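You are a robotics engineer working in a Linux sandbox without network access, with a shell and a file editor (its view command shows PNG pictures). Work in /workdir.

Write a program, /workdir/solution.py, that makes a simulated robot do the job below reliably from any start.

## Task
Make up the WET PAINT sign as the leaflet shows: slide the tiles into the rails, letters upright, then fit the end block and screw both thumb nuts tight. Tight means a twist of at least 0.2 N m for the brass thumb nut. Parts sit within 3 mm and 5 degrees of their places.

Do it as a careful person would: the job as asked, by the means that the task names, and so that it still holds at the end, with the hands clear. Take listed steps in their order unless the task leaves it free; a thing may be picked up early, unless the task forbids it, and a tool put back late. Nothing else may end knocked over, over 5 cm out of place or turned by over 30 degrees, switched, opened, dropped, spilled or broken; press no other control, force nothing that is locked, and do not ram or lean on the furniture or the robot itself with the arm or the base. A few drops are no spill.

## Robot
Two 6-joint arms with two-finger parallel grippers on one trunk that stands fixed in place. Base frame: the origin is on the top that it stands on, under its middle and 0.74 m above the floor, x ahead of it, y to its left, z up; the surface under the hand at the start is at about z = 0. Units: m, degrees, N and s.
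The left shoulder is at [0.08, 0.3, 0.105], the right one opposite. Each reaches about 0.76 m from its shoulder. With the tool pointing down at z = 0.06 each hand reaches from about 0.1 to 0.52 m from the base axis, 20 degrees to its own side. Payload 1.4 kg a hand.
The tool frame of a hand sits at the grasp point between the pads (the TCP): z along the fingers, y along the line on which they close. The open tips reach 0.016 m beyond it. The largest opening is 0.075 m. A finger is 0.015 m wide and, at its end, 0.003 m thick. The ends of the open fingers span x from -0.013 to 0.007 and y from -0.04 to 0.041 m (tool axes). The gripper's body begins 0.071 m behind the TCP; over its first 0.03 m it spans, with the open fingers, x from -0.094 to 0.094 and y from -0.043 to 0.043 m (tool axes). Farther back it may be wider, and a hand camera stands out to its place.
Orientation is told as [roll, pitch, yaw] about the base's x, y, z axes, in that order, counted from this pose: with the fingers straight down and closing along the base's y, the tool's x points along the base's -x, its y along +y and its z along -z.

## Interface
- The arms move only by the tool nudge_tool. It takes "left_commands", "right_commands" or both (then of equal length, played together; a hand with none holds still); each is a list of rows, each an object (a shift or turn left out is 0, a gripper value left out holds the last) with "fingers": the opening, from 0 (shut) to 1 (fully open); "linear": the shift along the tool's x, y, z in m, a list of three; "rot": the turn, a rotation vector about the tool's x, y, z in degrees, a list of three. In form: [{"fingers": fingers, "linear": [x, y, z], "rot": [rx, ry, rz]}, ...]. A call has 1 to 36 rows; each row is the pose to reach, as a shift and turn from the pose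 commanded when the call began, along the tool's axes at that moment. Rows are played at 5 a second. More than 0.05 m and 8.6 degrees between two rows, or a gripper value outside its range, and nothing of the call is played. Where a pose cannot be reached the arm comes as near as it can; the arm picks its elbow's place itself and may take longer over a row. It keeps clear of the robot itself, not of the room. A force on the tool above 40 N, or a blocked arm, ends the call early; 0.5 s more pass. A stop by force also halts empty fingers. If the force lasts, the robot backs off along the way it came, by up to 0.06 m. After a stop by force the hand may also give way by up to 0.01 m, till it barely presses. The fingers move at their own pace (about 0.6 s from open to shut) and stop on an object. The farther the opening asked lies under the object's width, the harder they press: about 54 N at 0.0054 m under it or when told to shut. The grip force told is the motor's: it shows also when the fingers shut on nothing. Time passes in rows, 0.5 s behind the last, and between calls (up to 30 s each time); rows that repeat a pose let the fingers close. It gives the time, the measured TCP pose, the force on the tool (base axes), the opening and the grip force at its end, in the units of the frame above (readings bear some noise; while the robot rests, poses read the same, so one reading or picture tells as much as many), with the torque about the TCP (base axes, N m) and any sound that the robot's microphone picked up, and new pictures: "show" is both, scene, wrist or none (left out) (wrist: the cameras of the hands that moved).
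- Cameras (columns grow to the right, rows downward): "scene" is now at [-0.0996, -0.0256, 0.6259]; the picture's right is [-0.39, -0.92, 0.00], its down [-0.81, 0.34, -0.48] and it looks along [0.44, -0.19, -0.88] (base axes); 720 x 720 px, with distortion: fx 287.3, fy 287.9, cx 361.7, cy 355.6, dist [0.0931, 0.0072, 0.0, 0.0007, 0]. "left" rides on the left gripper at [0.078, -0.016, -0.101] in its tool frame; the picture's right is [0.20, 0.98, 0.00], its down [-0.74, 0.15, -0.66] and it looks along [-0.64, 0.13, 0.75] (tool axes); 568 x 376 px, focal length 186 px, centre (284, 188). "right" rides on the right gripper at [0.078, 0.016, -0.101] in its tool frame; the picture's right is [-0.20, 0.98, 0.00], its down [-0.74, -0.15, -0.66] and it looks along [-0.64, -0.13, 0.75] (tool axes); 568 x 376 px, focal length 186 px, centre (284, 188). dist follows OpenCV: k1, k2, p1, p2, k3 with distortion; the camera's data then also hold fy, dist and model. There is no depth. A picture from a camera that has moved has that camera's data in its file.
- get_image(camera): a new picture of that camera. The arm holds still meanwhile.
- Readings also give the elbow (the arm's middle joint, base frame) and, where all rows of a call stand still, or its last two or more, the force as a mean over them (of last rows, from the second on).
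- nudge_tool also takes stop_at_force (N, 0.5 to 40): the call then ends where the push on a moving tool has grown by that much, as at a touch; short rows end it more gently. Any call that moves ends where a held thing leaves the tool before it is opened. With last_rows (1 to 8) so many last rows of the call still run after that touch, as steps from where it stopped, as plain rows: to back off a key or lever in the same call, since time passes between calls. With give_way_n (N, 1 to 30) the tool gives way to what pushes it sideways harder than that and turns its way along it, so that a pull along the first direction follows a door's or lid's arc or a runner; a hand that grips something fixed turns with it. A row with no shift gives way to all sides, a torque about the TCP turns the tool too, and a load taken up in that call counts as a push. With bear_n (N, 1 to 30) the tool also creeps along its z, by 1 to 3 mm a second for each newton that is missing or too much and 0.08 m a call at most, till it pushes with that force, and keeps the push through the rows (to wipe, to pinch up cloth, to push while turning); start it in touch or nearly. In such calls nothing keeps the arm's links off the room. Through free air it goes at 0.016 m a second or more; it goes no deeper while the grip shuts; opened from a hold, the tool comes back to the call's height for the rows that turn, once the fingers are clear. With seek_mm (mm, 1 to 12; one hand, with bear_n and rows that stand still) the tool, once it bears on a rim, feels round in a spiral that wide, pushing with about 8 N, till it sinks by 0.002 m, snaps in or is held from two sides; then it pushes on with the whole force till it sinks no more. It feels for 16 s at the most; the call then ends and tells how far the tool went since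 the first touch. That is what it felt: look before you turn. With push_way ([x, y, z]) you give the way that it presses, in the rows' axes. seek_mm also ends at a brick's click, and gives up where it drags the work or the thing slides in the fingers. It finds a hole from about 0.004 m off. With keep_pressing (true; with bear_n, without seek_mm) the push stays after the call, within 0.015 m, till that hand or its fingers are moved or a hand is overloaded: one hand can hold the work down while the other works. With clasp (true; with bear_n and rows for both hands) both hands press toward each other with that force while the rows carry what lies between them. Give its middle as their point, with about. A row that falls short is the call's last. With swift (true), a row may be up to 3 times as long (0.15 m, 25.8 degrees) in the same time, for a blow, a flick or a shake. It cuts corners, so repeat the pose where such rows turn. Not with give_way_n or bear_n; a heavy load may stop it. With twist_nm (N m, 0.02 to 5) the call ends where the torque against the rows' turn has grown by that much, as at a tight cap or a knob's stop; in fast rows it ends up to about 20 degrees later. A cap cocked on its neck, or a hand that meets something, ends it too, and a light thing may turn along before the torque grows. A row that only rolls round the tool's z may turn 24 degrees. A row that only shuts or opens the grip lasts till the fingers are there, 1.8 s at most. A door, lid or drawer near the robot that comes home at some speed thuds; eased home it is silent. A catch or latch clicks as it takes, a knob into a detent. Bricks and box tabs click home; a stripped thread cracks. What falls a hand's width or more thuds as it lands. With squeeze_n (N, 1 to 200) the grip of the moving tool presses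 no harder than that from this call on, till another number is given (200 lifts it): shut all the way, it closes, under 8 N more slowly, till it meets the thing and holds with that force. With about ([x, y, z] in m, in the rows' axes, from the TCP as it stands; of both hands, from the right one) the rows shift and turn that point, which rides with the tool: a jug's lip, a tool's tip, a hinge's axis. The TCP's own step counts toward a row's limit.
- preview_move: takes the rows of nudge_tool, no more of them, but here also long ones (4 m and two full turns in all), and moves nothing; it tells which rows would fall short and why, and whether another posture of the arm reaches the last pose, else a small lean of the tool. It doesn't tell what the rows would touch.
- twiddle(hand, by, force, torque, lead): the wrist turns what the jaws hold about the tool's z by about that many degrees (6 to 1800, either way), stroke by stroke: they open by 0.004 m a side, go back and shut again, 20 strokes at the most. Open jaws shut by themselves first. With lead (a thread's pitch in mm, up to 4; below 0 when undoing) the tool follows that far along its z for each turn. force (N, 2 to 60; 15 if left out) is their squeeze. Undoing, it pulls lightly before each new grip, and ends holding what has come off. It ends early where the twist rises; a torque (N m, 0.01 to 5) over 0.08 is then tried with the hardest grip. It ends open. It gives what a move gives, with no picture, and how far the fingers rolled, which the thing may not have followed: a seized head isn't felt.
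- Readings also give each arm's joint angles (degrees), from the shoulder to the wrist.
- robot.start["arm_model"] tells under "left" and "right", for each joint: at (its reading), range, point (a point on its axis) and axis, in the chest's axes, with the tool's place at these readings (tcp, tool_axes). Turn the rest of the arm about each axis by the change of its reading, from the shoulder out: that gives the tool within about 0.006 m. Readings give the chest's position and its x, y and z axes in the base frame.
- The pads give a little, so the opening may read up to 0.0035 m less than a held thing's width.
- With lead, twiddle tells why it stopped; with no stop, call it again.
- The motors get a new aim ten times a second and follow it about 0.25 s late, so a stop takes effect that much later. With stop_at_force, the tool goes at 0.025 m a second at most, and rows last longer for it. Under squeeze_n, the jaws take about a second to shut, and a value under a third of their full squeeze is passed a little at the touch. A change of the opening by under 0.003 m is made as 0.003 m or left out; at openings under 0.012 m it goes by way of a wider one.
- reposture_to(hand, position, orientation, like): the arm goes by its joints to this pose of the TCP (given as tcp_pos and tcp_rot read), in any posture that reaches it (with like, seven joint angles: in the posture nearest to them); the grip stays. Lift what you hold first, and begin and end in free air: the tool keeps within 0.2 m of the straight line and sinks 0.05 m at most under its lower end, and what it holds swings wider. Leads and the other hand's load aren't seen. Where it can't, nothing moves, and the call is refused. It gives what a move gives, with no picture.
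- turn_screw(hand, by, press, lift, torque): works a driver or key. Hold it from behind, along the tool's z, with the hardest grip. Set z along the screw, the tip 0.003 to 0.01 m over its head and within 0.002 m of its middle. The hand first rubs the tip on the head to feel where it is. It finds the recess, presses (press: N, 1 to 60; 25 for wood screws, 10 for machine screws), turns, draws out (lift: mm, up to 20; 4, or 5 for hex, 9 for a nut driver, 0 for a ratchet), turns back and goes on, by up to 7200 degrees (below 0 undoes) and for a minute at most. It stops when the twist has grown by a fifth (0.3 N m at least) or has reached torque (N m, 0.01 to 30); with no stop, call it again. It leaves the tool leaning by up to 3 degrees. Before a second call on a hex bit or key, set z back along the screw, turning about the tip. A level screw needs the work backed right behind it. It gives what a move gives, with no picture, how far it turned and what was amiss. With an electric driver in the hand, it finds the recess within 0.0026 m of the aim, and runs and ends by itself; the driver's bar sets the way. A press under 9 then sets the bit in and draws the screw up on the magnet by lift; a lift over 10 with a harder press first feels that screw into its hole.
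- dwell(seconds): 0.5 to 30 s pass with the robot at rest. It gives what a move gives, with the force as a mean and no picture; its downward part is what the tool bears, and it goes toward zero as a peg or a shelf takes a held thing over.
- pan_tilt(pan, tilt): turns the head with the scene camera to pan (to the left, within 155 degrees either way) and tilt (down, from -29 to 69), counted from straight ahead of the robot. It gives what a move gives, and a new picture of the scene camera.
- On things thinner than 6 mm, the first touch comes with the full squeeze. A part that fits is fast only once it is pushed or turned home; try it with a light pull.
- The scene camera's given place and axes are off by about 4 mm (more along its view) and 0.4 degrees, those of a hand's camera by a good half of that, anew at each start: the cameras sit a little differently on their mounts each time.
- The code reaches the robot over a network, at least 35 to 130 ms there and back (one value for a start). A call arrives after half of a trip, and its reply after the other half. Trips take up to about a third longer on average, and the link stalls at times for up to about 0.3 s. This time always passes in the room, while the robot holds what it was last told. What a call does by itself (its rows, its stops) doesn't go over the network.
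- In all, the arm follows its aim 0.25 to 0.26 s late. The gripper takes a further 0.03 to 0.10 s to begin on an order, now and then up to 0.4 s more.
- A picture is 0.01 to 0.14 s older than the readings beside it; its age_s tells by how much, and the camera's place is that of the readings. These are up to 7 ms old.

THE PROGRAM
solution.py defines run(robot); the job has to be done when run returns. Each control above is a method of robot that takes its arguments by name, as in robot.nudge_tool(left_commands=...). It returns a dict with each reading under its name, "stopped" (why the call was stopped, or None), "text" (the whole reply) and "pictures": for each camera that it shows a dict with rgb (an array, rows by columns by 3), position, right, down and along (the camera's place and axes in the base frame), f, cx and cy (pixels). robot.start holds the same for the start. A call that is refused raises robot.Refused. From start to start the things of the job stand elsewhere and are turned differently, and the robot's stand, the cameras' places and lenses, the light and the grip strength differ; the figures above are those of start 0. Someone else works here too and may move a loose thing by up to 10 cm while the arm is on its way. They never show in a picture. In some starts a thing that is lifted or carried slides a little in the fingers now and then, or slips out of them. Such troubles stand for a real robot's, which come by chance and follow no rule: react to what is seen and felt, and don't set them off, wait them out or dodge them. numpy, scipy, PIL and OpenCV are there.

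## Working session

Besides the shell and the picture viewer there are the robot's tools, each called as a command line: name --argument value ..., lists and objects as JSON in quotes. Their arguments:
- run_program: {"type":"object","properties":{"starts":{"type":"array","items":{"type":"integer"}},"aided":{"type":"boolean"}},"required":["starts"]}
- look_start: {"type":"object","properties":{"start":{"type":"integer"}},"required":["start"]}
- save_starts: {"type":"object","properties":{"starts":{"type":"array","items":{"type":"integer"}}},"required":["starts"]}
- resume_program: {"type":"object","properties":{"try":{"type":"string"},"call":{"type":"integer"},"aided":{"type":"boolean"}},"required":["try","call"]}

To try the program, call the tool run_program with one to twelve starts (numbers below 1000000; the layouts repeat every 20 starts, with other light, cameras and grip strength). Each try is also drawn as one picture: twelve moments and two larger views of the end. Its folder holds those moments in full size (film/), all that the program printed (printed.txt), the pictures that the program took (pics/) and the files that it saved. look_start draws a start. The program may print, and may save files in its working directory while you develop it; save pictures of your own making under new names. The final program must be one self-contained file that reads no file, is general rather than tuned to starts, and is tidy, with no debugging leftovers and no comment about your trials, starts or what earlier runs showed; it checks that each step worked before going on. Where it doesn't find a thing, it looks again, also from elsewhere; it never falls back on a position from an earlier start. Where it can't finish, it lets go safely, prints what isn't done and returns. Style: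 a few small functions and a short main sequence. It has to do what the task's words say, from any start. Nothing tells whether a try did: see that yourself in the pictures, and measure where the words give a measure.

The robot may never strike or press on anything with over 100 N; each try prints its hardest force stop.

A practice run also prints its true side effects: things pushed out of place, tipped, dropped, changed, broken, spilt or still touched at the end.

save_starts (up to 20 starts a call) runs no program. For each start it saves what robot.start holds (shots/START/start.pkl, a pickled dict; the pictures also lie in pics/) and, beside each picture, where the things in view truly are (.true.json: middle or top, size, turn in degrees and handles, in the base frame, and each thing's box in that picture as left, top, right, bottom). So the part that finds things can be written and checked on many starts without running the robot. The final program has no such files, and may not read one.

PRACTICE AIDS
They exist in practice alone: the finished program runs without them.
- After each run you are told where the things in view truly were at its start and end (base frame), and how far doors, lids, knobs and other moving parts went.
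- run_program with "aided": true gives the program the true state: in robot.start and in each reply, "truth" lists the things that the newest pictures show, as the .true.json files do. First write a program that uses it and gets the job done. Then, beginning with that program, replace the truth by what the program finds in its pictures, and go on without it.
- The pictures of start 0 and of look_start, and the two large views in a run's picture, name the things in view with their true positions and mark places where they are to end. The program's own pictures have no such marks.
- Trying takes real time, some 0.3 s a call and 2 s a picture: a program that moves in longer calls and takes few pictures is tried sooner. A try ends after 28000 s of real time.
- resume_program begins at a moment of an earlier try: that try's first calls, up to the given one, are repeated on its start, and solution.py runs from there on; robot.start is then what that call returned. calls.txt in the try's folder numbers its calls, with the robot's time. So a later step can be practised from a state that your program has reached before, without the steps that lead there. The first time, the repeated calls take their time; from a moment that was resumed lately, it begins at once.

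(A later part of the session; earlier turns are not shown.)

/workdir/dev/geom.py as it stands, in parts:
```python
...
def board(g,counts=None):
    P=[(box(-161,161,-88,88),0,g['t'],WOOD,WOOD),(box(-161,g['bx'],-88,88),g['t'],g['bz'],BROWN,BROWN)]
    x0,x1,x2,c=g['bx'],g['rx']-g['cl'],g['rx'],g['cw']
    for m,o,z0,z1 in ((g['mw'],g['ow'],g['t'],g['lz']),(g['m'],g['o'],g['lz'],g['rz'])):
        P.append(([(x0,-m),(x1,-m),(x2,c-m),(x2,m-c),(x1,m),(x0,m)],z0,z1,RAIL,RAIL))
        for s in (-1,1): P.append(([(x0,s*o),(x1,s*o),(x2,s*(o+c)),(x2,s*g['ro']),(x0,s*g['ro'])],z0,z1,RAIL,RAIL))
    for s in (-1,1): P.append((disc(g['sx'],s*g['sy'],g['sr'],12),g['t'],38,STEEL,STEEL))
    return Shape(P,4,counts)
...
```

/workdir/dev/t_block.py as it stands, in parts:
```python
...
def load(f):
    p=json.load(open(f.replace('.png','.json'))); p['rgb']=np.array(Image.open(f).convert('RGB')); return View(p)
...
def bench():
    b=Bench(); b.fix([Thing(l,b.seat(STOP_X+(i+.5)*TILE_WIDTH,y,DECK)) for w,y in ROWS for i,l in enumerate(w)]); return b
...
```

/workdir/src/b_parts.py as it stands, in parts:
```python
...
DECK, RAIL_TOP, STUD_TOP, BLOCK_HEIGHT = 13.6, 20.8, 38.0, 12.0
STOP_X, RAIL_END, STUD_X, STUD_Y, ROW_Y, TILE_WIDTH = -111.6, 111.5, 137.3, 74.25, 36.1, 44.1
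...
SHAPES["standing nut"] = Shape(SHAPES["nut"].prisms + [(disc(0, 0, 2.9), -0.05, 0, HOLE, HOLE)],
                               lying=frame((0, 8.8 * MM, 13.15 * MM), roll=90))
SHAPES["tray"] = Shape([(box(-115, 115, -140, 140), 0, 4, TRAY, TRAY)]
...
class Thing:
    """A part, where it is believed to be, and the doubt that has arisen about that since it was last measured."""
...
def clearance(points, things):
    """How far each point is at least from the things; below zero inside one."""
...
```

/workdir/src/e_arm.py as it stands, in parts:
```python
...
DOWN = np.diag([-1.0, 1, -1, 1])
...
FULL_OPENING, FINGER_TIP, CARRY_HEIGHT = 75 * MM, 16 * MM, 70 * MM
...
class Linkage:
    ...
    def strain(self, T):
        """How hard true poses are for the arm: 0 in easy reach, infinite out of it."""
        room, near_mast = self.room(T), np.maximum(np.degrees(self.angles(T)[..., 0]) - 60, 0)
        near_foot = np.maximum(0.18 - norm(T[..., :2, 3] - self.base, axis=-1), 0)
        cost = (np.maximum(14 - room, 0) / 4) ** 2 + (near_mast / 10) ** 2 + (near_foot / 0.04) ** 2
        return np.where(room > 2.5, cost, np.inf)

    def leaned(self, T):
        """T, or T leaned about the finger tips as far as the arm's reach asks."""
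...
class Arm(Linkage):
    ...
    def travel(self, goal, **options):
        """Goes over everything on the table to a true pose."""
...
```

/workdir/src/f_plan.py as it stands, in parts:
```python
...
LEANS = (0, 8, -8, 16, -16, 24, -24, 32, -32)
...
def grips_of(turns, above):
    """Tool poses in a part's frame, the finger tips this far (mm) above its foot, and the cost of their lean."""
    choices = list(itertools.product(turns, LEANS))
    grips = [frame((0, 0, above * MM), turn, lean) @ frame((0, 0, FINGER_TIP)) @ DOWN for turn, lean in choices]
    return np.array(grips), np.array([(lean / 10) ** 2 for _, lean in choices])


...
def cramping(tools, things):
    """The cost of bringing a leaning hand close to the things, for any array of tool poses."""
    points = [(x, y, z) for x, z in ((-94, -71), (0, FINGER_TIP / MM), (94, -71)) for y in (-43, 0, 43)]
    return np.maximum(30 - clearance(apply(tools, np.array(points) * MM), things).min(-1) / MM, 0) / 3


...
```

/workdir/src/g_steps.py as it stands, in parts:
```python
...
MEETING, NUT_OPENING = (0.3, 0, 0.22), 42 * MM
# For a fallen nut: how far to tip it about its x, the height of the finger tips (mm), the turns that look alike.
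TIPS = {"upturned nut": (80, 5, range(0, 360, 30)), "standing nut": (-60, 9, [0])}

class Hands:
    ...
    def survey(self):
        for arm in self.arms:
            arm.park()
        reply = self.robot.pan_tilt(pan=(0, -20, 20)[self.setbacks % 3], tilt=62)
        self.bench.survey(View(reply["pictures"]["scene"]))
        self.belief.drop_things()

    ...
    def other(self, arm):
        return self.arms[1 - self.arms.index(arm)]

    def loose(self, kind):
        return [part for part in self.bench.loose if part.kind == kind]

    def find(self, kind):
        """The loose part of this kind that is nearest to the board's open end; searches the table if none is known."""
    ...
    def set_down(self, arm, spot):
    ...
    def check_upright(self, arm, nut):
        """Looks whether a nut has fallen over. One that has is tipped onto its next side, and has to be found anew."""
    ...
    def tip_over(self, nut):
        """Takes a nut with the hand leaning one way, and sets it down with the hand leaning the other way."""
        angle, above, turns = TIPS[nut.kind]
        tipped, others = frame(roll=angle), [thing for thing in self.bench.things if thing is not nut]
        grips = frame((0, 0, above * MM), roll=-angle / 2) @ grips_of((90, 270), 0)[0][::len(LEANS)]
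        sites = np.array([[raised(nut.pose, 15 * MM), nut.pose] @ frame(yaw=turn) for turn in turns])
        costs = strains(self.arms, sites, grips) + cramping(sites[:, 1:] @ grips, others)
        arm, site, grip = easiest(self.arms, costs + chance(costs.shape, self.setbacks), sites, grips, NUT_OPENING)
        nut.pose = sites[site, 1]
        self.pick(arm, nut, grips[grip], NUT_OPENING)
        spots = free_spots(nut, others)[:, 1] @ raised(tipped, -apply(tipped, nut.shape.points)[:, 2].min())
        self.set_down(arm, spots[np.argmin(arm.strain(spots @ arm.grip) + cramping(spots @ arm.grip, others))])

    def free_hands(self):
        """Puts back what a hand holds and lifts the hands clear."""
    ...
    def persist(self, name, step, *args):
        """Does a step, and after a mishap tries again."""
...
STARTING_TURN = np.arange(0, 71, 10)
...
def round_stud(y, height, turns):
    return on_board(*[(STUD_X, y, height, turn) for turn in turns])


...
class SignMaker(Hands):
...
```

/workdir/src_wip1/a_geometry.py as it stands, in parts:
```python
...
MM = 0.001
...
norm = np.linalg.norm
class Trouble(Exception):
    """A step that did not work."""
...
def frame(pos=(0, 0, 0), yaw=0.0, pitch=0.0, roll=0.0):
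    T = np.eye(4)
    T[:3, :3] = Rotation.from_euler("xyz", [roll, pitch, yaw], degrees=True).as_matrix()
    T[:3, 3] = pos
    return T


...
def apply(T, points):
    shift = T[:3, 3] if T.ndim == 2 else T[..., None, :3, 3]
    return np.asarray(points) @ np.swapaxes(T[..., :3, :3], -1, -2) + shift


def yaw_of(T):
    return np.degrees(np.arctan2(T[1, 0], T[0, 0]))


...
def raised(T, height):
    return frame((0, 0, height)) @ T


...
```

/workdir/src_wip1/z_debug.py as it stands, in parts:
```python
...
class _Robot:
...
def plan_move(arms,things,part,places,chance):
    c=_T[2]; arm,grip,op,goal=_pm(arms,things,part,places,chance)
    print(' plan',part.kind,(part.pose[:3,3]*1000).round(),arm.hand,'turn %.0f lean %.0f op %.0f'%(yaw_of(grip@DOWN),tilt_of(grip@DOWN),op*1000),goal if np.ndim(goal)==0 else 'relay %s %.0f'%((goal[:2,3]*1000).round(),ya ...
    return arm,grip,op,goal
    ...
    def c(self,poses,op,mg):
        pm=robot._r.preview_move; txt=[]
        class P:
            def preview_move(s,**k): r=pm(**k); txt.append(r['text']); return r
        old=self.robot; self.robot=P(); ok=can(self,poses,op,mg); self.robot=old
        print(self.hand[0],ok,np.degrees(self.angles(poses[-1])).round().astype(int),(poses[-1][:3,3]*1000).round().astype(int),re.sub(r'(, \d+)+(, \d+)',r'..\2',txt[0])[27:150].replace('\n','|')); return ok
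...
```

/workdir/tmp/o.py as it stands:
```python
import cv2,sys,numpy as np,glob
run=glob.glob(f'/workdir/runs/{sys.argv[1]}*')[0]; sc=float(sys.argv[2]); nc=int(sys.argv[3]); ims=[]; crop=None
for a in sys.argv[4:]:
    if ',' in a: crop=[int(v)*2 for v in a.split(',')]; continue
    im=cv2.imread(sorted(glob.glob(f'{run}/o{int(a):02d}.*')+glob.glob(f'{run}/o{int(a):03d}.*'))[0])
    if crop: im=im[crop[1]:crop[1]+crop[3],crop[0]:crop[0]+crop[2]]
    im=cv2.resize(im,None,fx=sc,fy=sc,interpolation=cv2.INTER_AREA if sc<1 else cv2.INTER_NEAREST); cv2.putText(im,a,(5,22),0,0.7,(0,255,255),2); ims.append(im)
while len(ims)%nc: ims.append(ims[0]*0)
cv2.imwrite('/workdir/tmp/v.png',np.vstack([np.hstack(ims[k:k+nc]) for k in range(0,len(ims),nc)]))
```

```bash
cd /workdir && python3 - <<'E'
def sub(f,a,b):
    s=open(f).read(); assert s.count(a)==1,(f,a,s.count(a)); open(f,'w').write(s.replace(a,b))
sub('src/g_steps.py','''        grips = frame((0, 0, above * MM), roll=-angle / 2) @ grips_of((90, 270), 0)[0][::len(LEANS)]
''','''        upright = [frame(yaw=turn) @ frame((2 * MM, 0, FINGER_TIP)) @ DOWN for turn in (90, 270)]
        grips = frame((0, 0, above * MM), roll=-angle / 2) @ upright
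''')
sub('src/g_steps.py','''        self.set_down(arm, spots[np.argmin(arm.strain(spots @ arm.grip) + cramping(spots @ arm.grip, others))])
''','''        costs = arm.strain(spots @ arm.grip) + cramping(spots @ arm.grip, others)
        self.set_down(arm, spots[np.argmin(costs + norm(spots[:, :3, 3] - MEETING, axis=1))])
''')
sub('src/g_steps.py','(80, 5, range','(80, 5.5, range')
E
cat > src/z_tip.py <<'E'

_hil=how_it_lies; _fake=[]
def how_it_lies(view,nut,things):
    r=_hil(view,nut,things); print(' LIES',r.kind,(r.pose[:3,3]*1000).round(),'%.0f'%yaw_of(r.pose))
    f=_fake.pop(0) if _fake else None
    if f=='up': r=Thing('upturned nut',raised(r.pose,3.8*MM))
    if f=='flip' and r.kind=='standing nut': r.pose=r.pose@frame(yaw=180)
    return r
def _run(robot):
    m=SignMaker(robot); m.persist('cal',m.calibrate)
    first=m.find('nut'); other=[n for n in m.loose('nut') if n is not first]; far=other[0].pose
    def get():
        if not m.setbacks: raise Trouble('forced')
        m.find('nut'); c=[n for n in m.loose('nut') if norm(n.pose[:2,3]-far[:2,3])>.03]
        if not c: raise Trouble('nut lost')
        nut=c[0]
        places=np.array([round_stud(STUD_Y, STUD_TOP + 3, turn - STARTING_TURN) for turn in range(0, 360, 30)])
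        arm,grip,op,goal=plan_move(m.arms,m.bench.things,nut,m.bench.board.pose@places,m.setbacks)
        arm.travel(arm.leaned(raised(nut.pose @ grip, 35 * MM)), opening=op)
        fake=bool(_fake)
        try: m.check_upright(arm,nut)
        except Trouble as e:
            if fake and 'fallen' in str(e): return
            raise
    for f in ('up','flip'):
        _fake.append(f); m.persist('fake '+f,get)
    m.persist('real',get); m.free_hands(); m.survey()
E
./mk.sh z_debug.py z_tip.py
```

```text
1729 solution.py
```

run_program --starts '[524,525,529]'

```text
start 524: the program ran to its end; ended at 281 s after 117 calls; force stops 0; side effects: none; picture: runs/047_start524/film.png
truly, at the start (base frame, m): railed sign board middle [0.393, -0.105, 0.019], turned 87.0 degrees; diamond tile middle [0.418, 0.169, 0.011], turned -85.0 degrees; letter w tile middle [0.438, -0.38, 0.011], turned -89.0 degrees; letter e tile middle [0.325, 0.252, 0.011], turned -85.0 degrees; letter t tile middle [0.247, 0.155, 0.011], turned -85.0 degrees; diamond tile middle [0.354, -0.457, 0.011], turned -89.0 degrees; letter p tile middle [0.239, 0.244, 0.011], turned -85.0 degrees; letter a tile middle [0.44, -0.455, 0.011], turned -89.0 degrees; letter i tile middle [0.411, 0.259, 0.011], turned -85.0 degrees; letter n tile middle [0.333, 0.162, 0.011], turned -85.0 degrees; letter t tile middle [0.352, -0.382, 0.011], turned -89.0 degrees; end block middle [0.386, -0.533, 0.01], turned -89.0 degrees; brass thumb nut middle [0.247, -0.275, 0.007], turned -129.0 degrees; tile tray middle [0.329, 0.207, 0.007], turned -85.0 degrees; end block tray middle [0.354, -0.46, 0.007], turned -89.0 degrees; wet paint sign leaflet middle [0.623, -0.082, 0.133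], turned -90.0 degrees
truly, at the end (base frame, m): railed sign board middle [0.393, -0.105, 0.019], turned 87.0 degrees; diamond tile middle [0.418, 0.169, 0.011], turned -85.0 degrees; letter w tile middle [0.438, -0.38, 0.011], turned -89.0 degrees; letter e tile middle [0.325, 0.252, 0.011], turned -85.0 degrees; letter t tile middle [0.247, 0.155, 0.011], turned -85.0 degrees; diamond tile middle [0.354, -0.457, 0.011], turned -89.0 degrees; letter p tile middle [0.239, 0.244, 0.011], turned -85.0 degrees; letter a tile middle [0.44, -0.455, 0.011], turned -89.0 degrees; letter i tile middle [0.411, 0.259, 0.011], turned -85.0 degrees; letter n tile middle [0.333, 0.162, 0.011], turned -85.0 degrees; letter t tile middle [0.352, -0.382, 0.011], turned -89.0 degrees; end block middle [0.386, -0.533, 0.01], turned -89.0 degrees; brass thumb nut middle [0.248, -0.275, 0.007], turned -131.0 degrees; brass thumb nut middle [0.153, -0.347, 0.007], turned 37.0 degrees; orange t-shirt middle [0.297, -0.74, 0.035], its own corners (two of the hem, then the upper outer ends) [[0.216, -0.735, 0.002], [0.292, -0.717, 0.001], [0.313, -0.838, 0.001], [0.236, -0.667, 0.003]], the middle of its top edge [0.389, -0.793, 0.002], 17% lying open; end block tray middle [0.354, -0.46, 0.007], turned -89.0 degrees

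start 525: the program ran to its end; ended at 235 s after 102 calls; force stops 0; side effects: none; picture: runs/047_start525/film.png
truly, at the start (base frame, m): railed sign board middle [0.32, -0.156, 0.019], turned -94.0 degrees; diamond tile middle [0.423, 0.16, 0.011], turned -88.0 degrees; letter w tile middle [0.469, -0.461, 0.011], turned -87.0 degrees; letter e tile middle [0.334, 0.247, 0.011], turned -88.0 degrees; letter t tile middle [0.251, 0.153, 0.011], turned -88.0 degrees; diamond tile middle [0.387, -0.54, 0.011], turned -87.0 degrees; letter p tile middle [0.248, 0.243, 0.011], turned -88.0 degrees; letter a tile middle [0.473, -0.535, 0.011], turned -87.0 degrees; letter i tile middle [0.419, 0.25, 0.011], turned -88.0 degrees; letter n tile middle [0.337, 0.157, 0.011], turned -88.0 degrees; letter t tile middle [0.383, -0.465, 0.011], turned -87.0 degrees; end block middle [0.42, -0.615, 0.01], turned -87.0 degrees; brass thumb nut middle [0.302, -0.492, 0.011], turned 51.0 degrees; brass thumb nut middle [0.307, -0.357, 0.007], turned -93.0 degrees; tile tray middle [0.335, 0.202, 0.007], turned -88.0 degrees; end block tray middle [0.387, -0.543, 0.007], turned -87.0 degrees
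truly, at the end (base frame, m): railed sign board middle [0.32, -0.156, 0.019], turned -94.0 degrees; diamond tile middle [0.423, 0.16, 0.011], turned -88.0 degrees; letter w tile middle [0.469, -0.461, 0.011], turned -87.0 degrees; letter e tile middle [0.334, 0.247, 0.011], turned -88.0 degrees; letter t tile middle [0.251, 0.153, 0.011], turned -88.0 degrees; diamond tile middle [0.387, -0.539, 0.011], turned -87.0 degrees; letter p tile middle [0.248, 0.243, 0.011], turned -88.0 degrees; letter a tile middle [0.473, -0.535, 0.011], turned -87.0 degrees; letter i tile middle [0.419, 0.25, 0.011], turned -88.0 degrees; letter n tile middle [0.337, 0.157, 0.011], turned -88.0 degrees; letter t tile middle [0.383, -0.465, 0.011], turned -87.0 degrees; end block middle [0.42, -0.615, 0.01], turned -87.0 degrees; brass thumb nut middle [0.303, -0.493, 0.011], turned 51.0 degrees; brass thumb nut middle [0.307, -0.357, 0.007], turned -93.0 degrees; orange t-shirt middle [0.297, -0.79, 0.035], its own corners (two of the hem, then the upper outer ends) [[0.216, -0.785, 0.002], [0.292, -0.767, 0.001], [0.313, -0.888, 0.001], [0.236, -0.717, 0.003]], the middle of its top edge [0.389, -0.843, 0.002], 17% lying open; end block tray middle [0.387, -0.542, 0.007], turned -87.0 degrees

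start 529: the program ran to its end; ended at 679 s after 321 calls; force stops 0; side effects: none; picture: runs/047_start529/film.png
truly, at the start (base frame, m): railed sign board middle [0.279, 0.121, 0.019], turned -5.0 degrees; diamond tile middle [0.437, 0.405, 0.011], turned -81.0 degrees; letter w tile middle [0.465, -0.187, 0.011], turned -85.0 degrees; letter e tile middle [0.338, 0.481, 0.011], turned -81.0 degrees; letter t tile middle [0.267, 0.379, 0.011], turned -81.0 degrees; diamond tile middle [0.386, -0.269, 0.011], turned -85.0 degrees; letter p tile middle [0.253, 0.467, 0.011], turned -81.0 degrees; letter a tile middle [0.471, -0.262, 0.011], turned -85.0 degrees; letter i tile middle [0.423, 0.494, 0.011], turned -81.0 degrees; letter n tile middle [0.352, 0.392, 0.011], turned -81.0 degrees; letter t tile middle [0.38, -0.194, 0.011], turned -85.0 degrees; end block middle [0.421, -0.343, 0.01], turned -85.0 degrees; brass thumb nut middle [0.267, -0.191, 0.011], turned -125.0 degrees; brass thumb nut middle [0.12, -0.132, 0.007], turned -35.0 degrees; end block tray middle [0.386, -0.272, 0.007], turned -85.0 degrees; tile tray middle [0.345, 0.436, 0.007], turned -81.0 degrees
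truly, at the end (base frame, m): railed sign board middle [0.279, 0.121, 0.019], turned -5.0 degrees; diamond tile middle [0.437, 0.405, 0.011], turned -81.0 degrees; letter w tile middle [0.465, -0.187, 0.011], turned -86.0 degrees; letter e tile middle [0.338, 0.481, 0.011], turned -81.0 degrees; letter t tile middle [0.267, 0.379, 0.011], turned -81.0 degrees; diamond tile middle [0.386, -0.269, 0.011], turned -86.0 degrees; letter p tile middle [0.253, 0.467, 0.011], turned -81.0 degrees; letter a tile middle [0.471, -0.262, 0.011], turned -86.0 degrees; letter i tile middle [0.423, 0.494, 0.011], turned -81.0 degrees; letter n tile middle [0.352, 0.392, 0.011], turned -81.0 degrees; letter t tile middle [0.38, -0.194, 0.011], turned -86.0 degrees; end block middle [0.422, -0.343, 0.01], turned -86.0 degrees; brass thumb nut middle [0.187, -0.053, 0.007], turned -136.0 degrees; brass thumb nut middle [0.12, -0.132, 0.007], turned -35.0 degrees; orange t-shirt middle [0.297, -0.54, 0.035], its own corners (two of the hem, then the upper outer ends) [[0.216, -0.535, 0.002], [0.292, -0.517, 0.001], [0.313, -0.638, 0.001], [0.236, -0.467, 0.003]], the middle of its top edge [0.389, -0.593, 0.002], 17% lying open; tile tray middle [0.345, 0.436, 0.007], turned -81.0 degrees
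```

```bash
cd /workdir && for s in 524 525 529; do echo "---- $s"; grep -v "^ cal\|settle left" runs/047_start$s/out.txt | sed -n '9,200p' | cut -c1-190; done
```

```text
---- 524
== fake up t=83 call [26]
fake up: forced
 S8 board[391, -106, 0]:0.98 tray:0.93 tray:0.80 A:0.98 *:0.99 T:0.99 W:0.98 T:0.99 N:1.00 *:0.98 P:0.99 E:0.99 I:0.89 nut[244, -276, 0]:0.71 nut[150, -347, 0]:0.71 block[381, -533, 4]:0.95
 plan nut [ 244. -276.   -0.] right turn 90 lean 8 op 42 9 calls 6
 L9 c36 r [ 1.1  0.3 -0.6  0.2 -0.2  0. ] 
 LIES nut [ 244. -275.   -0.] 178
 L10 c41 r [ 0.2 -3.7  0.7 -0.1 -0.5 -0.1] board:0.50 >upturned nut:1.00
 L11 c43 r [ 0.5  0.9 -0.5  0.  -0.1  0.2] board:0.36 >upturned nut:1.00
 L12 c55 r FAIL[-0.1 -0.   0.  -0.   0.  -0. ] board:0.22 *:0.03 P:0.02 E:0.01 held [0. 0. 0. 0. 0. 0.] 0.00
fake up: the upturned nut sits badly in the hand
 L13 c59 r [ 0.1 -0.3  0.1 -0.1 -0.1 -0. ] board:0.45 held [ 0.5 -1.   0.4  0.   0.   0. ] 0.95
 S14 board[391, -107, 0]:0.99 tray:0.85 tray:0.83 A:0.96 *:0.98 W:0.96 T:0.99 T:0.99 N:1.00 *:0.99 P:0.99 E:0.99 I:0.94 nut[246, -276, 0]:0.71 nut[151, -348, 0]:0.79 block[381, -533, 4]:0.52
 plan nut [ 246. -276.   -0.] right turn 180 lean 8 op 42 6 calls 5
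 L15 c78 r [ 0.  -0.1  0.5  0.1  0.2 -0. ] 
 LIES nut [ 246. -276.    0.] 180
== fake flip t=192 call [78]
fake flip: forced
 S16 board[391, -106, 0]:0.98 tray:0.88 tray:0.74 A:0.97 *:1.00 T:0.97 W:0.96 T:0.99 N:0.99 *:0.99 P:1.00 E:0.98 I:0.96 nut[246, -275, 0]:0.71 nut[150, -347, 0]:0.71 block[381, -533, 4]:0.97
 plan nut [ 246. -275.   -0.] right turn 90 lean 8 op 42 9 calls 5
 L17 c93 r [-0.1  0.3 -0.7 -0.  -0.1  0. ] 
 LIES nut [ 245. -275.   -0.] -179
== real t=227 call [93]
real: forced
 S18 board[391, -106, 0]:0.97 tray:0.89 tray:0.72 A:0.98 *:1.00 T:0.97 W:0.97 T:0.99 N:0.99 *:0.98 P:1.00 E:0.98 I:0.93 nut[245, -275, 0]:0.71 nut[150, -347, 0]:0.71 block[381, -533, 4]:0.97
 plan nut [ 245. -275.   -0.] right turn 90 lean 8 op 42 9 calls 5
 L19 c109 r [ 0.3  0.1 -0.  -0.   0.   0. ] 
 LIES nut [ 245. -275.   -0.] 177
 S20 board[391, -106, 0]:0.98 tray:0.87 tray:0.78 A:1.00 *:1.00 T:0.97 W:0.97 T:0.99 N:0.99 *:0.99 P:1.00 E:0.99 I:0.99 nut[245, -275, 0]:0.71 nut[150, -347, 0]:0.71 block[381, -533, 4]:0.97
END t=281 calls 117 real 164
---- 525
== fake up t=83 call [26]
fake up: forced
 S8 board[326, -160, 0]:0.90 tray:0.88 tray:0.74 *:0.99 A:0.96 T:0.97 W:1.00 T:1.00 N:1.00 *:1.00 P:0.99 E:1.00 I:0.99 nut[314, -364, 0]:0.71 nut[310, -502, 4]:0.70 block[429, -627, 4]:0.82
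 plan nut [ 314. -364.    0.] right turn 180 lean 0 op 42 9 calls 6
 L9 c35 r [ 0.5 -1.  -0.   0.2  0.   0. ] A:0.23 block:0.05
 LIES nut [ 314. -363.    0.] -180
 L10 c38 r [ 0.7 -1.5 -0.5 -0.4 -0.6 -0. ] >upturned nut:1.00
 L11 c40 r [-0.1 -1.  -0.4 -0.  -0.1 -0.2] >upturned nut:1.00
fake up: the right hand does not get to its place
 S12 board[328, -161, 0]:0.58 tray:0.82 tray:0.88 A:0.99 *:0.99 T:0.99 W:0.99 T:0.97 N:1.00 *:0.99 P:1.00 E:0.96 I:1.00 nut[314, -363, 0]:0.71 nut[311, -500, 4]:0.70 block[429, -623, 4]:0.00
 plan nut [ 314. -363.    0.] right turn -150 lean 0 op 42 7 calls 6
 L13 c65 r [0.2 0.7 0.2 0.2 0.  0.1] A:0.53 *:0.54
 LIES nut [ 315. -364.   -0.] -180
== fake flip t=155 call [65]
fake flip: forced
 S14 board[326, -159, 0]:0.90 tray:0.78 tray:0.76 *:1.00 A:0.98 T:1.00 W:0.95 T:1.00 N:1.00 *:1.00 P:0.99 E:1.00 I:0.99 nut[314, -363, 0]:0.71 nut[310, -502, 4]:0.70 block[429, -627, 4]:0.88
 plan nut [ 314. -363.    0.] right turn 180 lean 0 op 42 9 calls 6
 L15 c80 r [-0.2 -0.5  0.2 -0.1  0.2  0.1] board:0.52 A:0.54 block:0.04
 LIES nut [ 315. -364.   -0.] -180
== real t=189 call [80]
real: forced
 S16 board[326, -159, 0]:0.89 tray:0.88 tray:0.74 *:1.00 A:0.98 T:0.94 W:1.00 T:1.00 N:1.00 *:0.99 P:0.99 E:1.00 I:0.99 nut[314, -363, 0]:0.71 nut[310, -502, 4]:0.70 block[430, -627, 4]:0.97
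 plan nut [ 314. -363.    0.] right turn 180 lean 0 op 42 9 calls 6
 L17 c95 r [-0.  -0.1 -0.2  0.  -0.   0. ] board:0.47 block:0.03
 LIES nut [ 315. -364.   -0.] 180
 S18 board[326, -159, 0]:0.90 tray:0.88 tray:0.76 *:0.99 A:0.98 T:0.99 W:1.00 T:1.00 N:1.00 *:0.99 P:0.99 E:1.00 I:0.99 nut[314, -363, 0]:0.71 nut[310, -502, 4]:0.70 block[429, -627, 4]:0.96
END t=235 calls 102 real 141
---- 529
== fake up t=84 call [27]
fake up: forced
 S8 board[276, 111, 0]:0.58 tray:0.65 tray:0.38 *:0.94 A:0.85 T:1.00 W:0.92 T:0.94 N:0.97 *:0.96 P:0.93 E:0.93 I:0.91 nut[113, -136, 0]:0.69 nut[258, -196, 4]:0.70 block[409, -347, 4]:0.90
 plan nut [ 258. -196.    4.] right turn 180 lean 0 op 34 relay [300. -20.] -30 calls 6
 L9 c36 r [-1.3  1.  -0.5  0.1 -0.1 -0.2] 
 LIES nut [ 259. -196.    4.] -179
 L10 c40 r [-0.5  0.  -0.8 -0.6  0.1  0.1] >upturned nut:0.77
 L11 c42 r [-0.3  0.7  0.1 -0.  -0.   0.2] >upturned nut:0.66
 L12 c53 r [-2.  -1.   1.2  0.1 -0.3  0.1]  held [ 0.1  1.1  0.1  0.2  0.  -0.2] 0.48
== fake flip t=134 call [57]
fake flip: forced
 S13 board[276, 111, 0]:0.54 tray:0.65 tray:0.38 *:0.98 A:0.84 T:0.99 W:0.94 T:0.94 N:0.98 *:0.97 P:0.93 E:0.94 I:0.91 nut[113, -136, 0]:0.69 nut[172, -27, 0]:0.43 block[410, -347, 4]:0.87
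 plan nut [172. -27.  -0.] left turn 180 lean 0 op 42 9 calls 5
 L14 c73 l [ 1.4  1.2 -2.1  0.5 -0.  -0. ] *:0.18 A:0.24 T:0.47 T:0.05 N:0.05 P:0.08 E:0.17 I:0.02 nut:0.11 block:0.03
 LIES standing nut [167. -23.  -0.] 27
 L15 c76 l [ 0.8  2.5 -1.2  0.5 -0.2  0. ] *:0.16 >standing nut:0.65
 L16 c78 l [-0.1  0.1  0.1  0.1 -0.1 -0. ] T:0.51 >standing nut:0.68
 L17 c87 l [ 3.  -2.6 -0.4 -0.7 -0.4 -0.2] *:0.01 held [-1.6 -0.2 -0.9 -0.  -0.  -0. ] 0.70
== real t=197 call [91]
real: forced
 S18 board[276, 111, 0]:0.56 tray:0.65 tray:0.40 *:0.96 A:0.84 T:0.99 W:0.93 T:0.92 N:0.97 *:0.97 P:0.92 E:0.93 I:0.91 nut[113, -136, 0]:0.69 nut[174, -61, 0]:0.70 block[406, -347, 4]:0.71
 plan nut [174. -61.  -0.] left turn 180 lean 0 op 42 9 calls 6
 L19 c108 l [-1.7  1.8  0.3  0.4  0.4  0. ] *:0.01 A:0.38 T:0.08 N:0.07 *:0.04 E:0.42 I:0.09 block:0.01
 LIES upturned nut [173. -61.  -0.] 175
 L20 c116 r [ 1.8  0.9 -1.2  0.3 -0.2 -0.4] >upturned nut:0.62
 L21 c118 r [ 0.  -0.2 -0.6  0.3  0.  -0.1] >upturned nut:0.60
real: the right hand does not get to its place
 S22 board[274, 112, 0]:0.58 tray:0.50 tray:0.37 *:0.99 A:0.97 T:0.96 W:0.96 T:0.94 N:0.99 *:0.99 P:0.97 E:0.94 I:1.00 nut[116, -136, 0]:0.70 nut[176, -60, 0]:0.71 block[413, -347, 4]:0.95
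 plan nut [176. -60.  -0.] left turn 180 lean 0 op 42 7 calls 6
 L23 c145 l [ 0.8 -0.1  0.2 -0.   0.   0.1] *:0.13 A:0.43 T:0.13 N:0.09 *:0.02 E:0.41 I:0.06
 LIES upturned nut [174. -61.  -0.] 177
 L24 c153 r [ 0.6  0.1  0.2 -0.3 -0.1  0.1] >upturned nut:0.56
   effort 1
 L25 c155 r [ 0.1 -0.8 -0.3  0.3 -0.2 -0.1] >upturned nut:0.54
real: the right hand does not get to its place
 S26 board[272, 111, 0]:0.45 tray:0.60 tray:0.47 *:0.98 A:0.93 T:0.98 W:0.96 T:0.99 N:1.00 *:0.97 P:0.98 E:0.97 I:0.97 nut[175, -61, 0]:0.71 nut[115, -136, 0]:0.68 block[409, -347, 4]:0.97
 plan nut [175. -61.  -0.] left turn 180 lean 0 op 42 9 calls 6
 L27 c183 l [-0.1  0.1 -0.5  0.1 -0.   0. ] *:0.43 A:0.19 T:0.13 N:0.07 *:0.01 E:0.28 I:0.05 block:0.04
 LIES upturned nut [174. -61.  -0.] 176
 L28 c191 r [-0.2  0.7  0.3 -0.3  0.1  0.1] >upturned nut:0.66 block:0.10
 L29 c193 r [-0.8  0.2 -0.2  0.2  0.   0.1] >upturned nut:0.59
real: the right hand does not get to its place
 S30 board[276, 111, 0]:0.58 tray:0.54 tray:0.42 *:0.93 A:0.86 T:1.00 W:0.88 T:0.92 N:0.93 *:0.97 P:0.97 E:0.95 I:0.94 nut[174, -61, 0]:0.70 nut[113, -136, 0]:0.69 block[410, -347, 4]:0.87
 L31 c213 l [-3.6 -4.4  1.4  0.8  3.5 -0.1] >board:0.83 A:0.07 *:0.17 E:0.01 I:0.01 nut:0.06
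 L32 c215 l [-0.9 -1.   3.6  0.3  0.3  0. ] E:0.02 I:0.30
 L33 c217 l [-1.  -5.1 -0.6 -1.   0.2 -0.2] nut:0.18 nut:0.23
 L34 c222 r [-10.3  -8.4  -0.6   0.   -0.6   0.3] >board:0.97 N:0.50 I:0.17 nut:0.07
 L35 c224 r [-0.4 -1.4 -1.7 -0.2  0.2  0.1] 
 L36 c226 r [-2.8 -0.2  0.1  0.4 -0.   0.1] nut:0.28 nut:0.24
 plan nut [173. -65.  -0.] left turn 150 lean 0 op 34 7 calls 6
 L37 c238 l [ 2.9 -0.3 -2.5  0.7 -0.1  0.1] 
 LIES upturned nut [173. -62.  -0.] -177
 L38 c247 r [ 2.4 -1.5 -1.6 -0.9 -0.3 -0.1] T:0.27 >upturned nut:0.85
 L39 c249 r [-0.  -0.1 -0.2 -0.1  0.   0.1] A:0.39 T:0.51 >upturned nut:0.79
 L40 c258 r [-1.   1.4  1.1  0.3 -0.6  0.1]  held [-1.4  0.9 -1.2  0.1  0.  -0.1] 0.81
real: it was a fallen, upturned nut
 S41 board[274, 112, 0]:0.58 tray:0.60 tray:0.47 *:0.99 A:0.93 T:0.95 W:0.97 T:0.92 N:0.99 *:1.00 P:0.97 E:0.94 I:1.00 nut[116, -136, 0]:0.70 nut[166, -29, 0]:0.32 block[413, -347, 4]:0.93
 plan nut [166. -29.  -0.] left turn 150 lean 0 op 42 7 calls 6
 L42 c279 l [ 0.5  0.7 -0.1 -0.  -0.  -0. ] nut:0.07
 LIES standing nut [160. -28.  -0.] -152
 L43 c282 l [-0.6  1.8 -1.   0.2  0.1 -0. ] *:0.24 >standing nut:0.69
 L44 c284 l [ 0.2 -0.3 -0.2  0.   0.  -0. ] *:0.53 >standing nut:0.68
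 L45 c292 l [ 2.6 -2.5 -0.1 -0.4 -0.4 -0.1] *:0.01 N:0.05 held [-1.5 -0.8 -0.9 -0.1  0.   0.1] 0.97
real: it was a fallen, standing nut
 S46 board[272, 111, 0]:0.44 tray:0.74 tray:0.55 *:0.98 A:0.94 T:0.97 W:0.98 T:0.96 N:1.00 *:0.98 P:0.97 E:0.97 I:0.96 nut[115, -136, 0]:0.71 nut[182, -59, 0]:0.71 block[411, -347, 4]:0.80
 plan nut [182. -59.  -0.] left turn 150 lean 0 op 42 10 calls 6
 L47 c313 l [-1.6  2.1  0.2  0.3  0.2  0.1] 
 LIES nut [181. -59.   0.] -180
 S48 board[272, 111, 0]:0.46 tray:0.60 tray:0.50 *:0.98 A:0.96 T:0.98 W:0.98 T:0.96 N:0.99 *:0.99 P:0.96 E:0.97 I:0.96 nut[115, -136, 0]:0.71 nut[182, -59, 0]:0.71 block[410, -347, 4]:0.97
END t=679 calls 321 real 350
```

```bash
cd /workdir && grep -B3 "does not get" runs/047_start52[59]/out.txt | cut -c1-150; python3 tmp/o.py 047_start524 0.6 2 10 11 12 13
```

```text
runs/047_start525/out.txt- L11 c40 r [-0.1 -1.  -0.4 -0.  -0.1 -0.2] >upturned nut:1.00
runs/047_start525/out.txt-   settle left [-0.3  0.5 -5.3  0.1  0.2  0.2] 4
runs/047_start525/out.txt-   settle left [-0.3  0.3 -4.7  0.3  0.  -0.1] 4
runs/047_start525/out.txt:fake up: the right hand does not get to its place
--
runs/047_start529/out.txt- L21 c118 r [ 0.  -0.2 -0.6  0.3  0.  -0.1] >upturned nut:0.60
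runs/047_start529/out.txt-   settle left [-0.7 -0.7 -4.8 -0.2  0.2 -0. ] 4
runs/047_start529/out.txt-   settle left [-0.5 -0.7 -4.3 -0.2  0.3 -0.1] 4
runs/047_start529/out.txt:real: the right hand does not get to its place
--
runs/047_start529/out.txt- L25 c155 r [ 0.1 -0.8 -0.3  0.3 -0.2 -0.1] >upturned nut:0.54
runs/047_start529/out.txt-   settle left [-0.4 -0.7 -5.  -0.2  0.1  0. ] 4
runs/047_start529/out.txt-   settle left [-0.3 -0.5 -5.  -0.2  0.1 -0.1] 4
runs/047_start529/out.txt:real: the right hand does not get to its place
--
runs/047_start529/out.txt- L29 c193 r [-0.8  0.2 -0.2  0.2  0.   0.1] >upturned nut:0.59
runs/047_start529/out.txt-   settle left [-0.6 -0.6 -4.9 -0.3  0.3  0. ] 4
runs/047_start529/out.txt-   settle left [ 0.2 -1.2 -5.2  0.   0.  -0.1] 4
runs/047_start529/out.txt:real: the right hand does not get to its place
```

View /workdir/tmp/v.png

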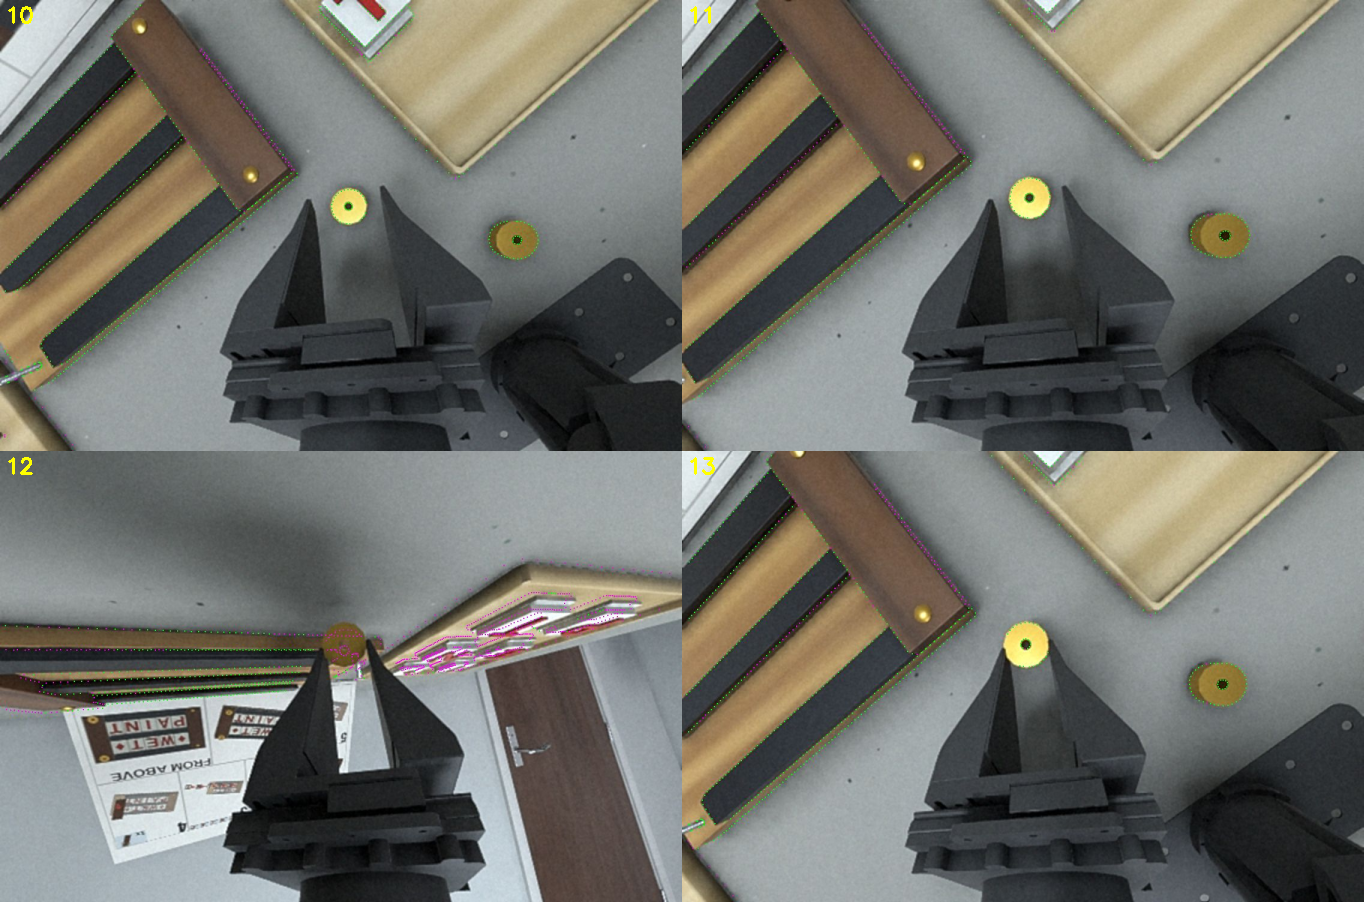

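```bash
cd /workdir && python3 tmp/o.py 047_start529 0.45 3 11 12 21 39 40 45; grep -n "" runs/047_start529/calls.txt | sed -n '119,131p' | cut -c1-200; python3 - <<'E'
import pickle
C=pickle.load(open('/workdir/runs/047_start529/calls.pkl','rb'))
for c,k,t in C:
    if 119<=c<=131: print(c,[l for l in t.split('\n') if l.startswith('right_tcp') or l.startswith('right_contact') or l.startswith('right_wrist')])
E
```

```text
119:119 261.6 s nudge_tool
120:120 262.8 s nudge_tool
121:121 263.6 s nudge_tool
122:122 264.4 s nudge_tool
123:123 265.2 s nudge_tool
124:124 265.9 s nudge_tool
125:125 266.7 s nudge_tool
126:126 267.5 s nudge_tool
127:127 268.3 s nudge_tool
128:128 269.1 s nudge_tool
129:129 269.9 s nudge_tool
130:130 271.1 s nudge_tool
131:131 271.9 s reposture_to
119 ['right_tcp_pos: [0.1937, -0.0544, 0.0321]', 'right_tcp_rot: [-0.8, 40.8, -4.9]', 'right_contact_force: [-2.6, -2.4, 0.2]', 'right_wrist_torque: [0.0, 0.0, -0.03]']
120 ['right_tcp_pos: [0.1944, -0.0537, 0.0235]', 'right_tcp_rot: [-0.8, 40.8, -5.0]', 'right_contact_force: [1.0, 0.2, 4.2]', 'right_wrist_torque: [-0.06, -0.57, 0.03]']
121 ['right_tcp_pos: [0.1945, -0.0539, 0.0235]', 'right_tcp_rot: [-0.5, 40.6, -4.9]', 'right_contact_force: [4.0, 2.9, 3.2]', 'right_wrist_torque: [-0.13, -0.39, 0.1]']
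122 ['right_tcp_pos: [0.194, -0.054, 0.0232]', 'right_tcp_rot: [-0.7, 40.5, -4.8]', 'right_contact_force: [3.0, 0.9, 4.2]', 'right_wrist_torque: [-0.09, -0.34, 0.06]']
123 ['right_tcp_pos: [0.1939, -0.054, 0.0231]', 'right_tcp_rot: [-0.9, 40.7, -4.9]', 'right_contact_force: [1.2, 0.1, 6.8]', 'right_wrist_torque: [-0.16, -0.47, 0.05]']
124 ['right_tcp_pos: [0.1941, -0.0541, 0.0233]', 'right_tcp_rot: [-0.9, 40.7, -4.9]', 'right_contact_force: [0.9, 0.8, 4.8]', 'right_wrist_torque: [-0.06, -0.46, 0.09]']
125 ['right_tcp_pos: [0.194, -0.0541, 0.0234]', 'right_tcp_rot: [-0.9, 40.6, -4.8]', 'right_contact_force: [4.0, 1.6, 3.9]', 'right_wrist_torque: [-0.1, -0.37, 0.12]']
126 ['right_tcp_pos: [0.1944, -0.0541, 0.0231]', 'right_tcp_rot: [-0.9, 40.7, -5.0]', 'right_contact_force: [0.7, 0.5, 4.4]', 'right_wrist_torque: [-0.11, -0.49, 0.17]']
127 ['right_tcp_pos: [0.1944, -0.0541, 0.0231]', 'right_tcp_rot: [-0.9, 40.7, -4.9]', 'right_contact_force: [3.6, 2.4, 5.0]', 'right_wrist_torque: [-0.17, -0.63, 0.18]']
128 ['right_tcp_pos: [0.1939, -0.0541, 0.0228]', 'right_tcp_rot: [-0.9, 40.6, -4.8]', 'right_contact_force: [1.9, 0.9, 5.3]', 'right_wrist_torque: [-0.14, -0.57, 0.2]']
129 ['right_tcp_pos: [0.1937, -0.0543, 0.023]', 'right_tcp_rot: [-0.9, 40.6, -4.9]', 'right_contact_force: [2.7, 1.5, 5.6]', 'right_wrist_torque: [-0.13, -0.67, 0.14]']
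130 ['right_tcp_pos: [0.1931, -0.0551, 0.0456]', 'right_tcp_rot: [-1.2, 40.8, -5.1]', 'right_contact_force: [0.8, -1.5, -2.2]', 'right_wrist_torque: [0.08, -0.09, 0.08]']
```

View /workdir/tmp/v.png

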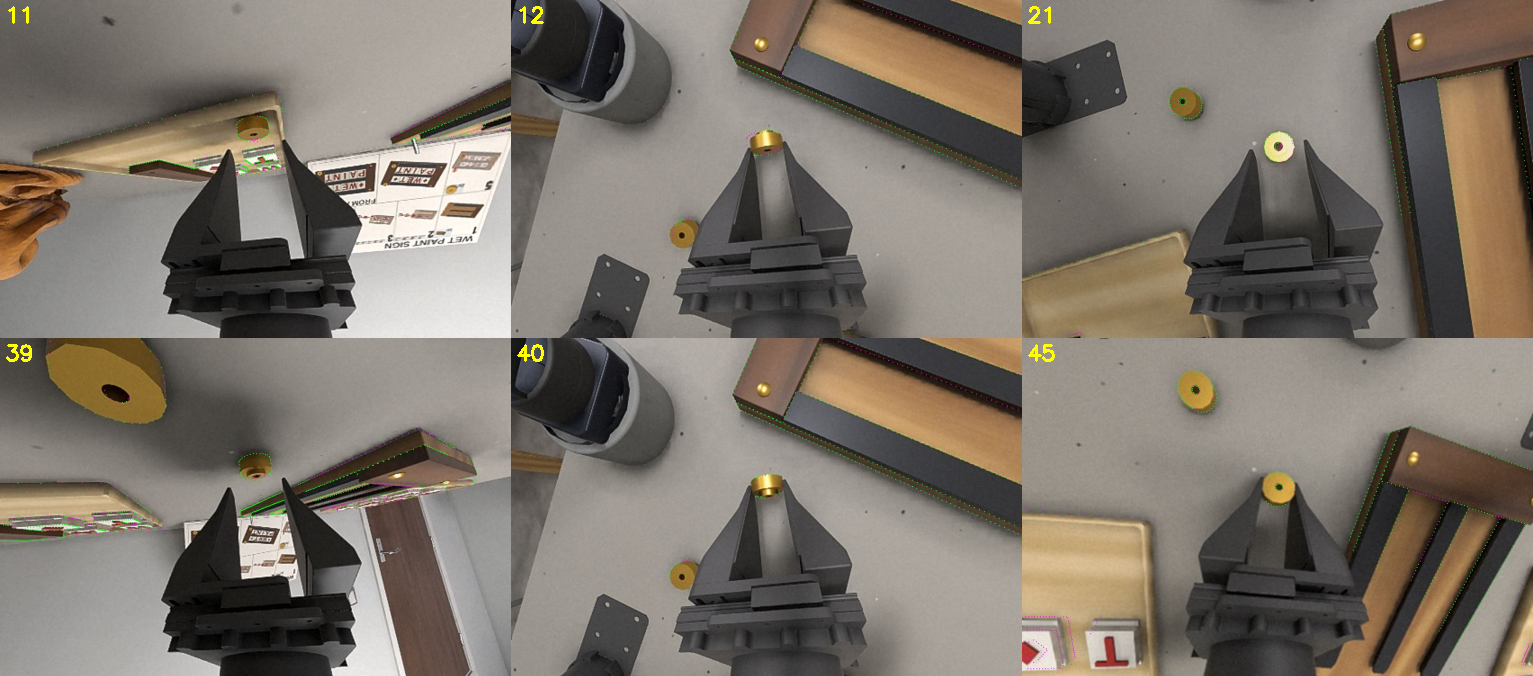

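```bash
cd /workdir && python3 - <<'E'
def sub(f,a,b):
    s=open(f).read(); assert s.count(a)==1,(f,a,s.count(a)); open(f,'w').write(s.replace(a,b))
sub('src/b_parts.py','lying=frame((0, 8.8 * MM, 13.15 * MM), roll=90))','lying=frame((0, -8.8 * MM, 13.15 * MM), roll=-90))')
sub('src/g_steps.py','(-60, 9, [0])','(60, 9, [0])')
sub('src/f_plan.py','''    points = [(x, y, z) for x, z in ((-94, -71), (0, FINGER_TIP / MM), (94, -71)) for y in (-43, 0, 43)]
    return np.maximum(30 - clearance(apply(tools, np.array(points) * MM), things).min(-1) / MM, 0) / 3
''','''    points = [(x, y, z) for x in (-94, 94) for y in (-43, -15, 15, 43) for z in (-71, -101)]
    points += [(0, y, 10) for y in (-25, 25)]
    return np.maximum(25 - clearance(apply(tools, np.array(points) * MM), things).min(-1) / MM, 0) ** 2 / 10
''')
sub('src/g_steps.py','cramping(sites[:, 1:] @ grips, others)\n','cramping(sites[:, 1:] @ grips, others) + (3, 0)\n')
E
./mk.sh z_debug.py z_tip.py
```

```text
1730 solution.py
```

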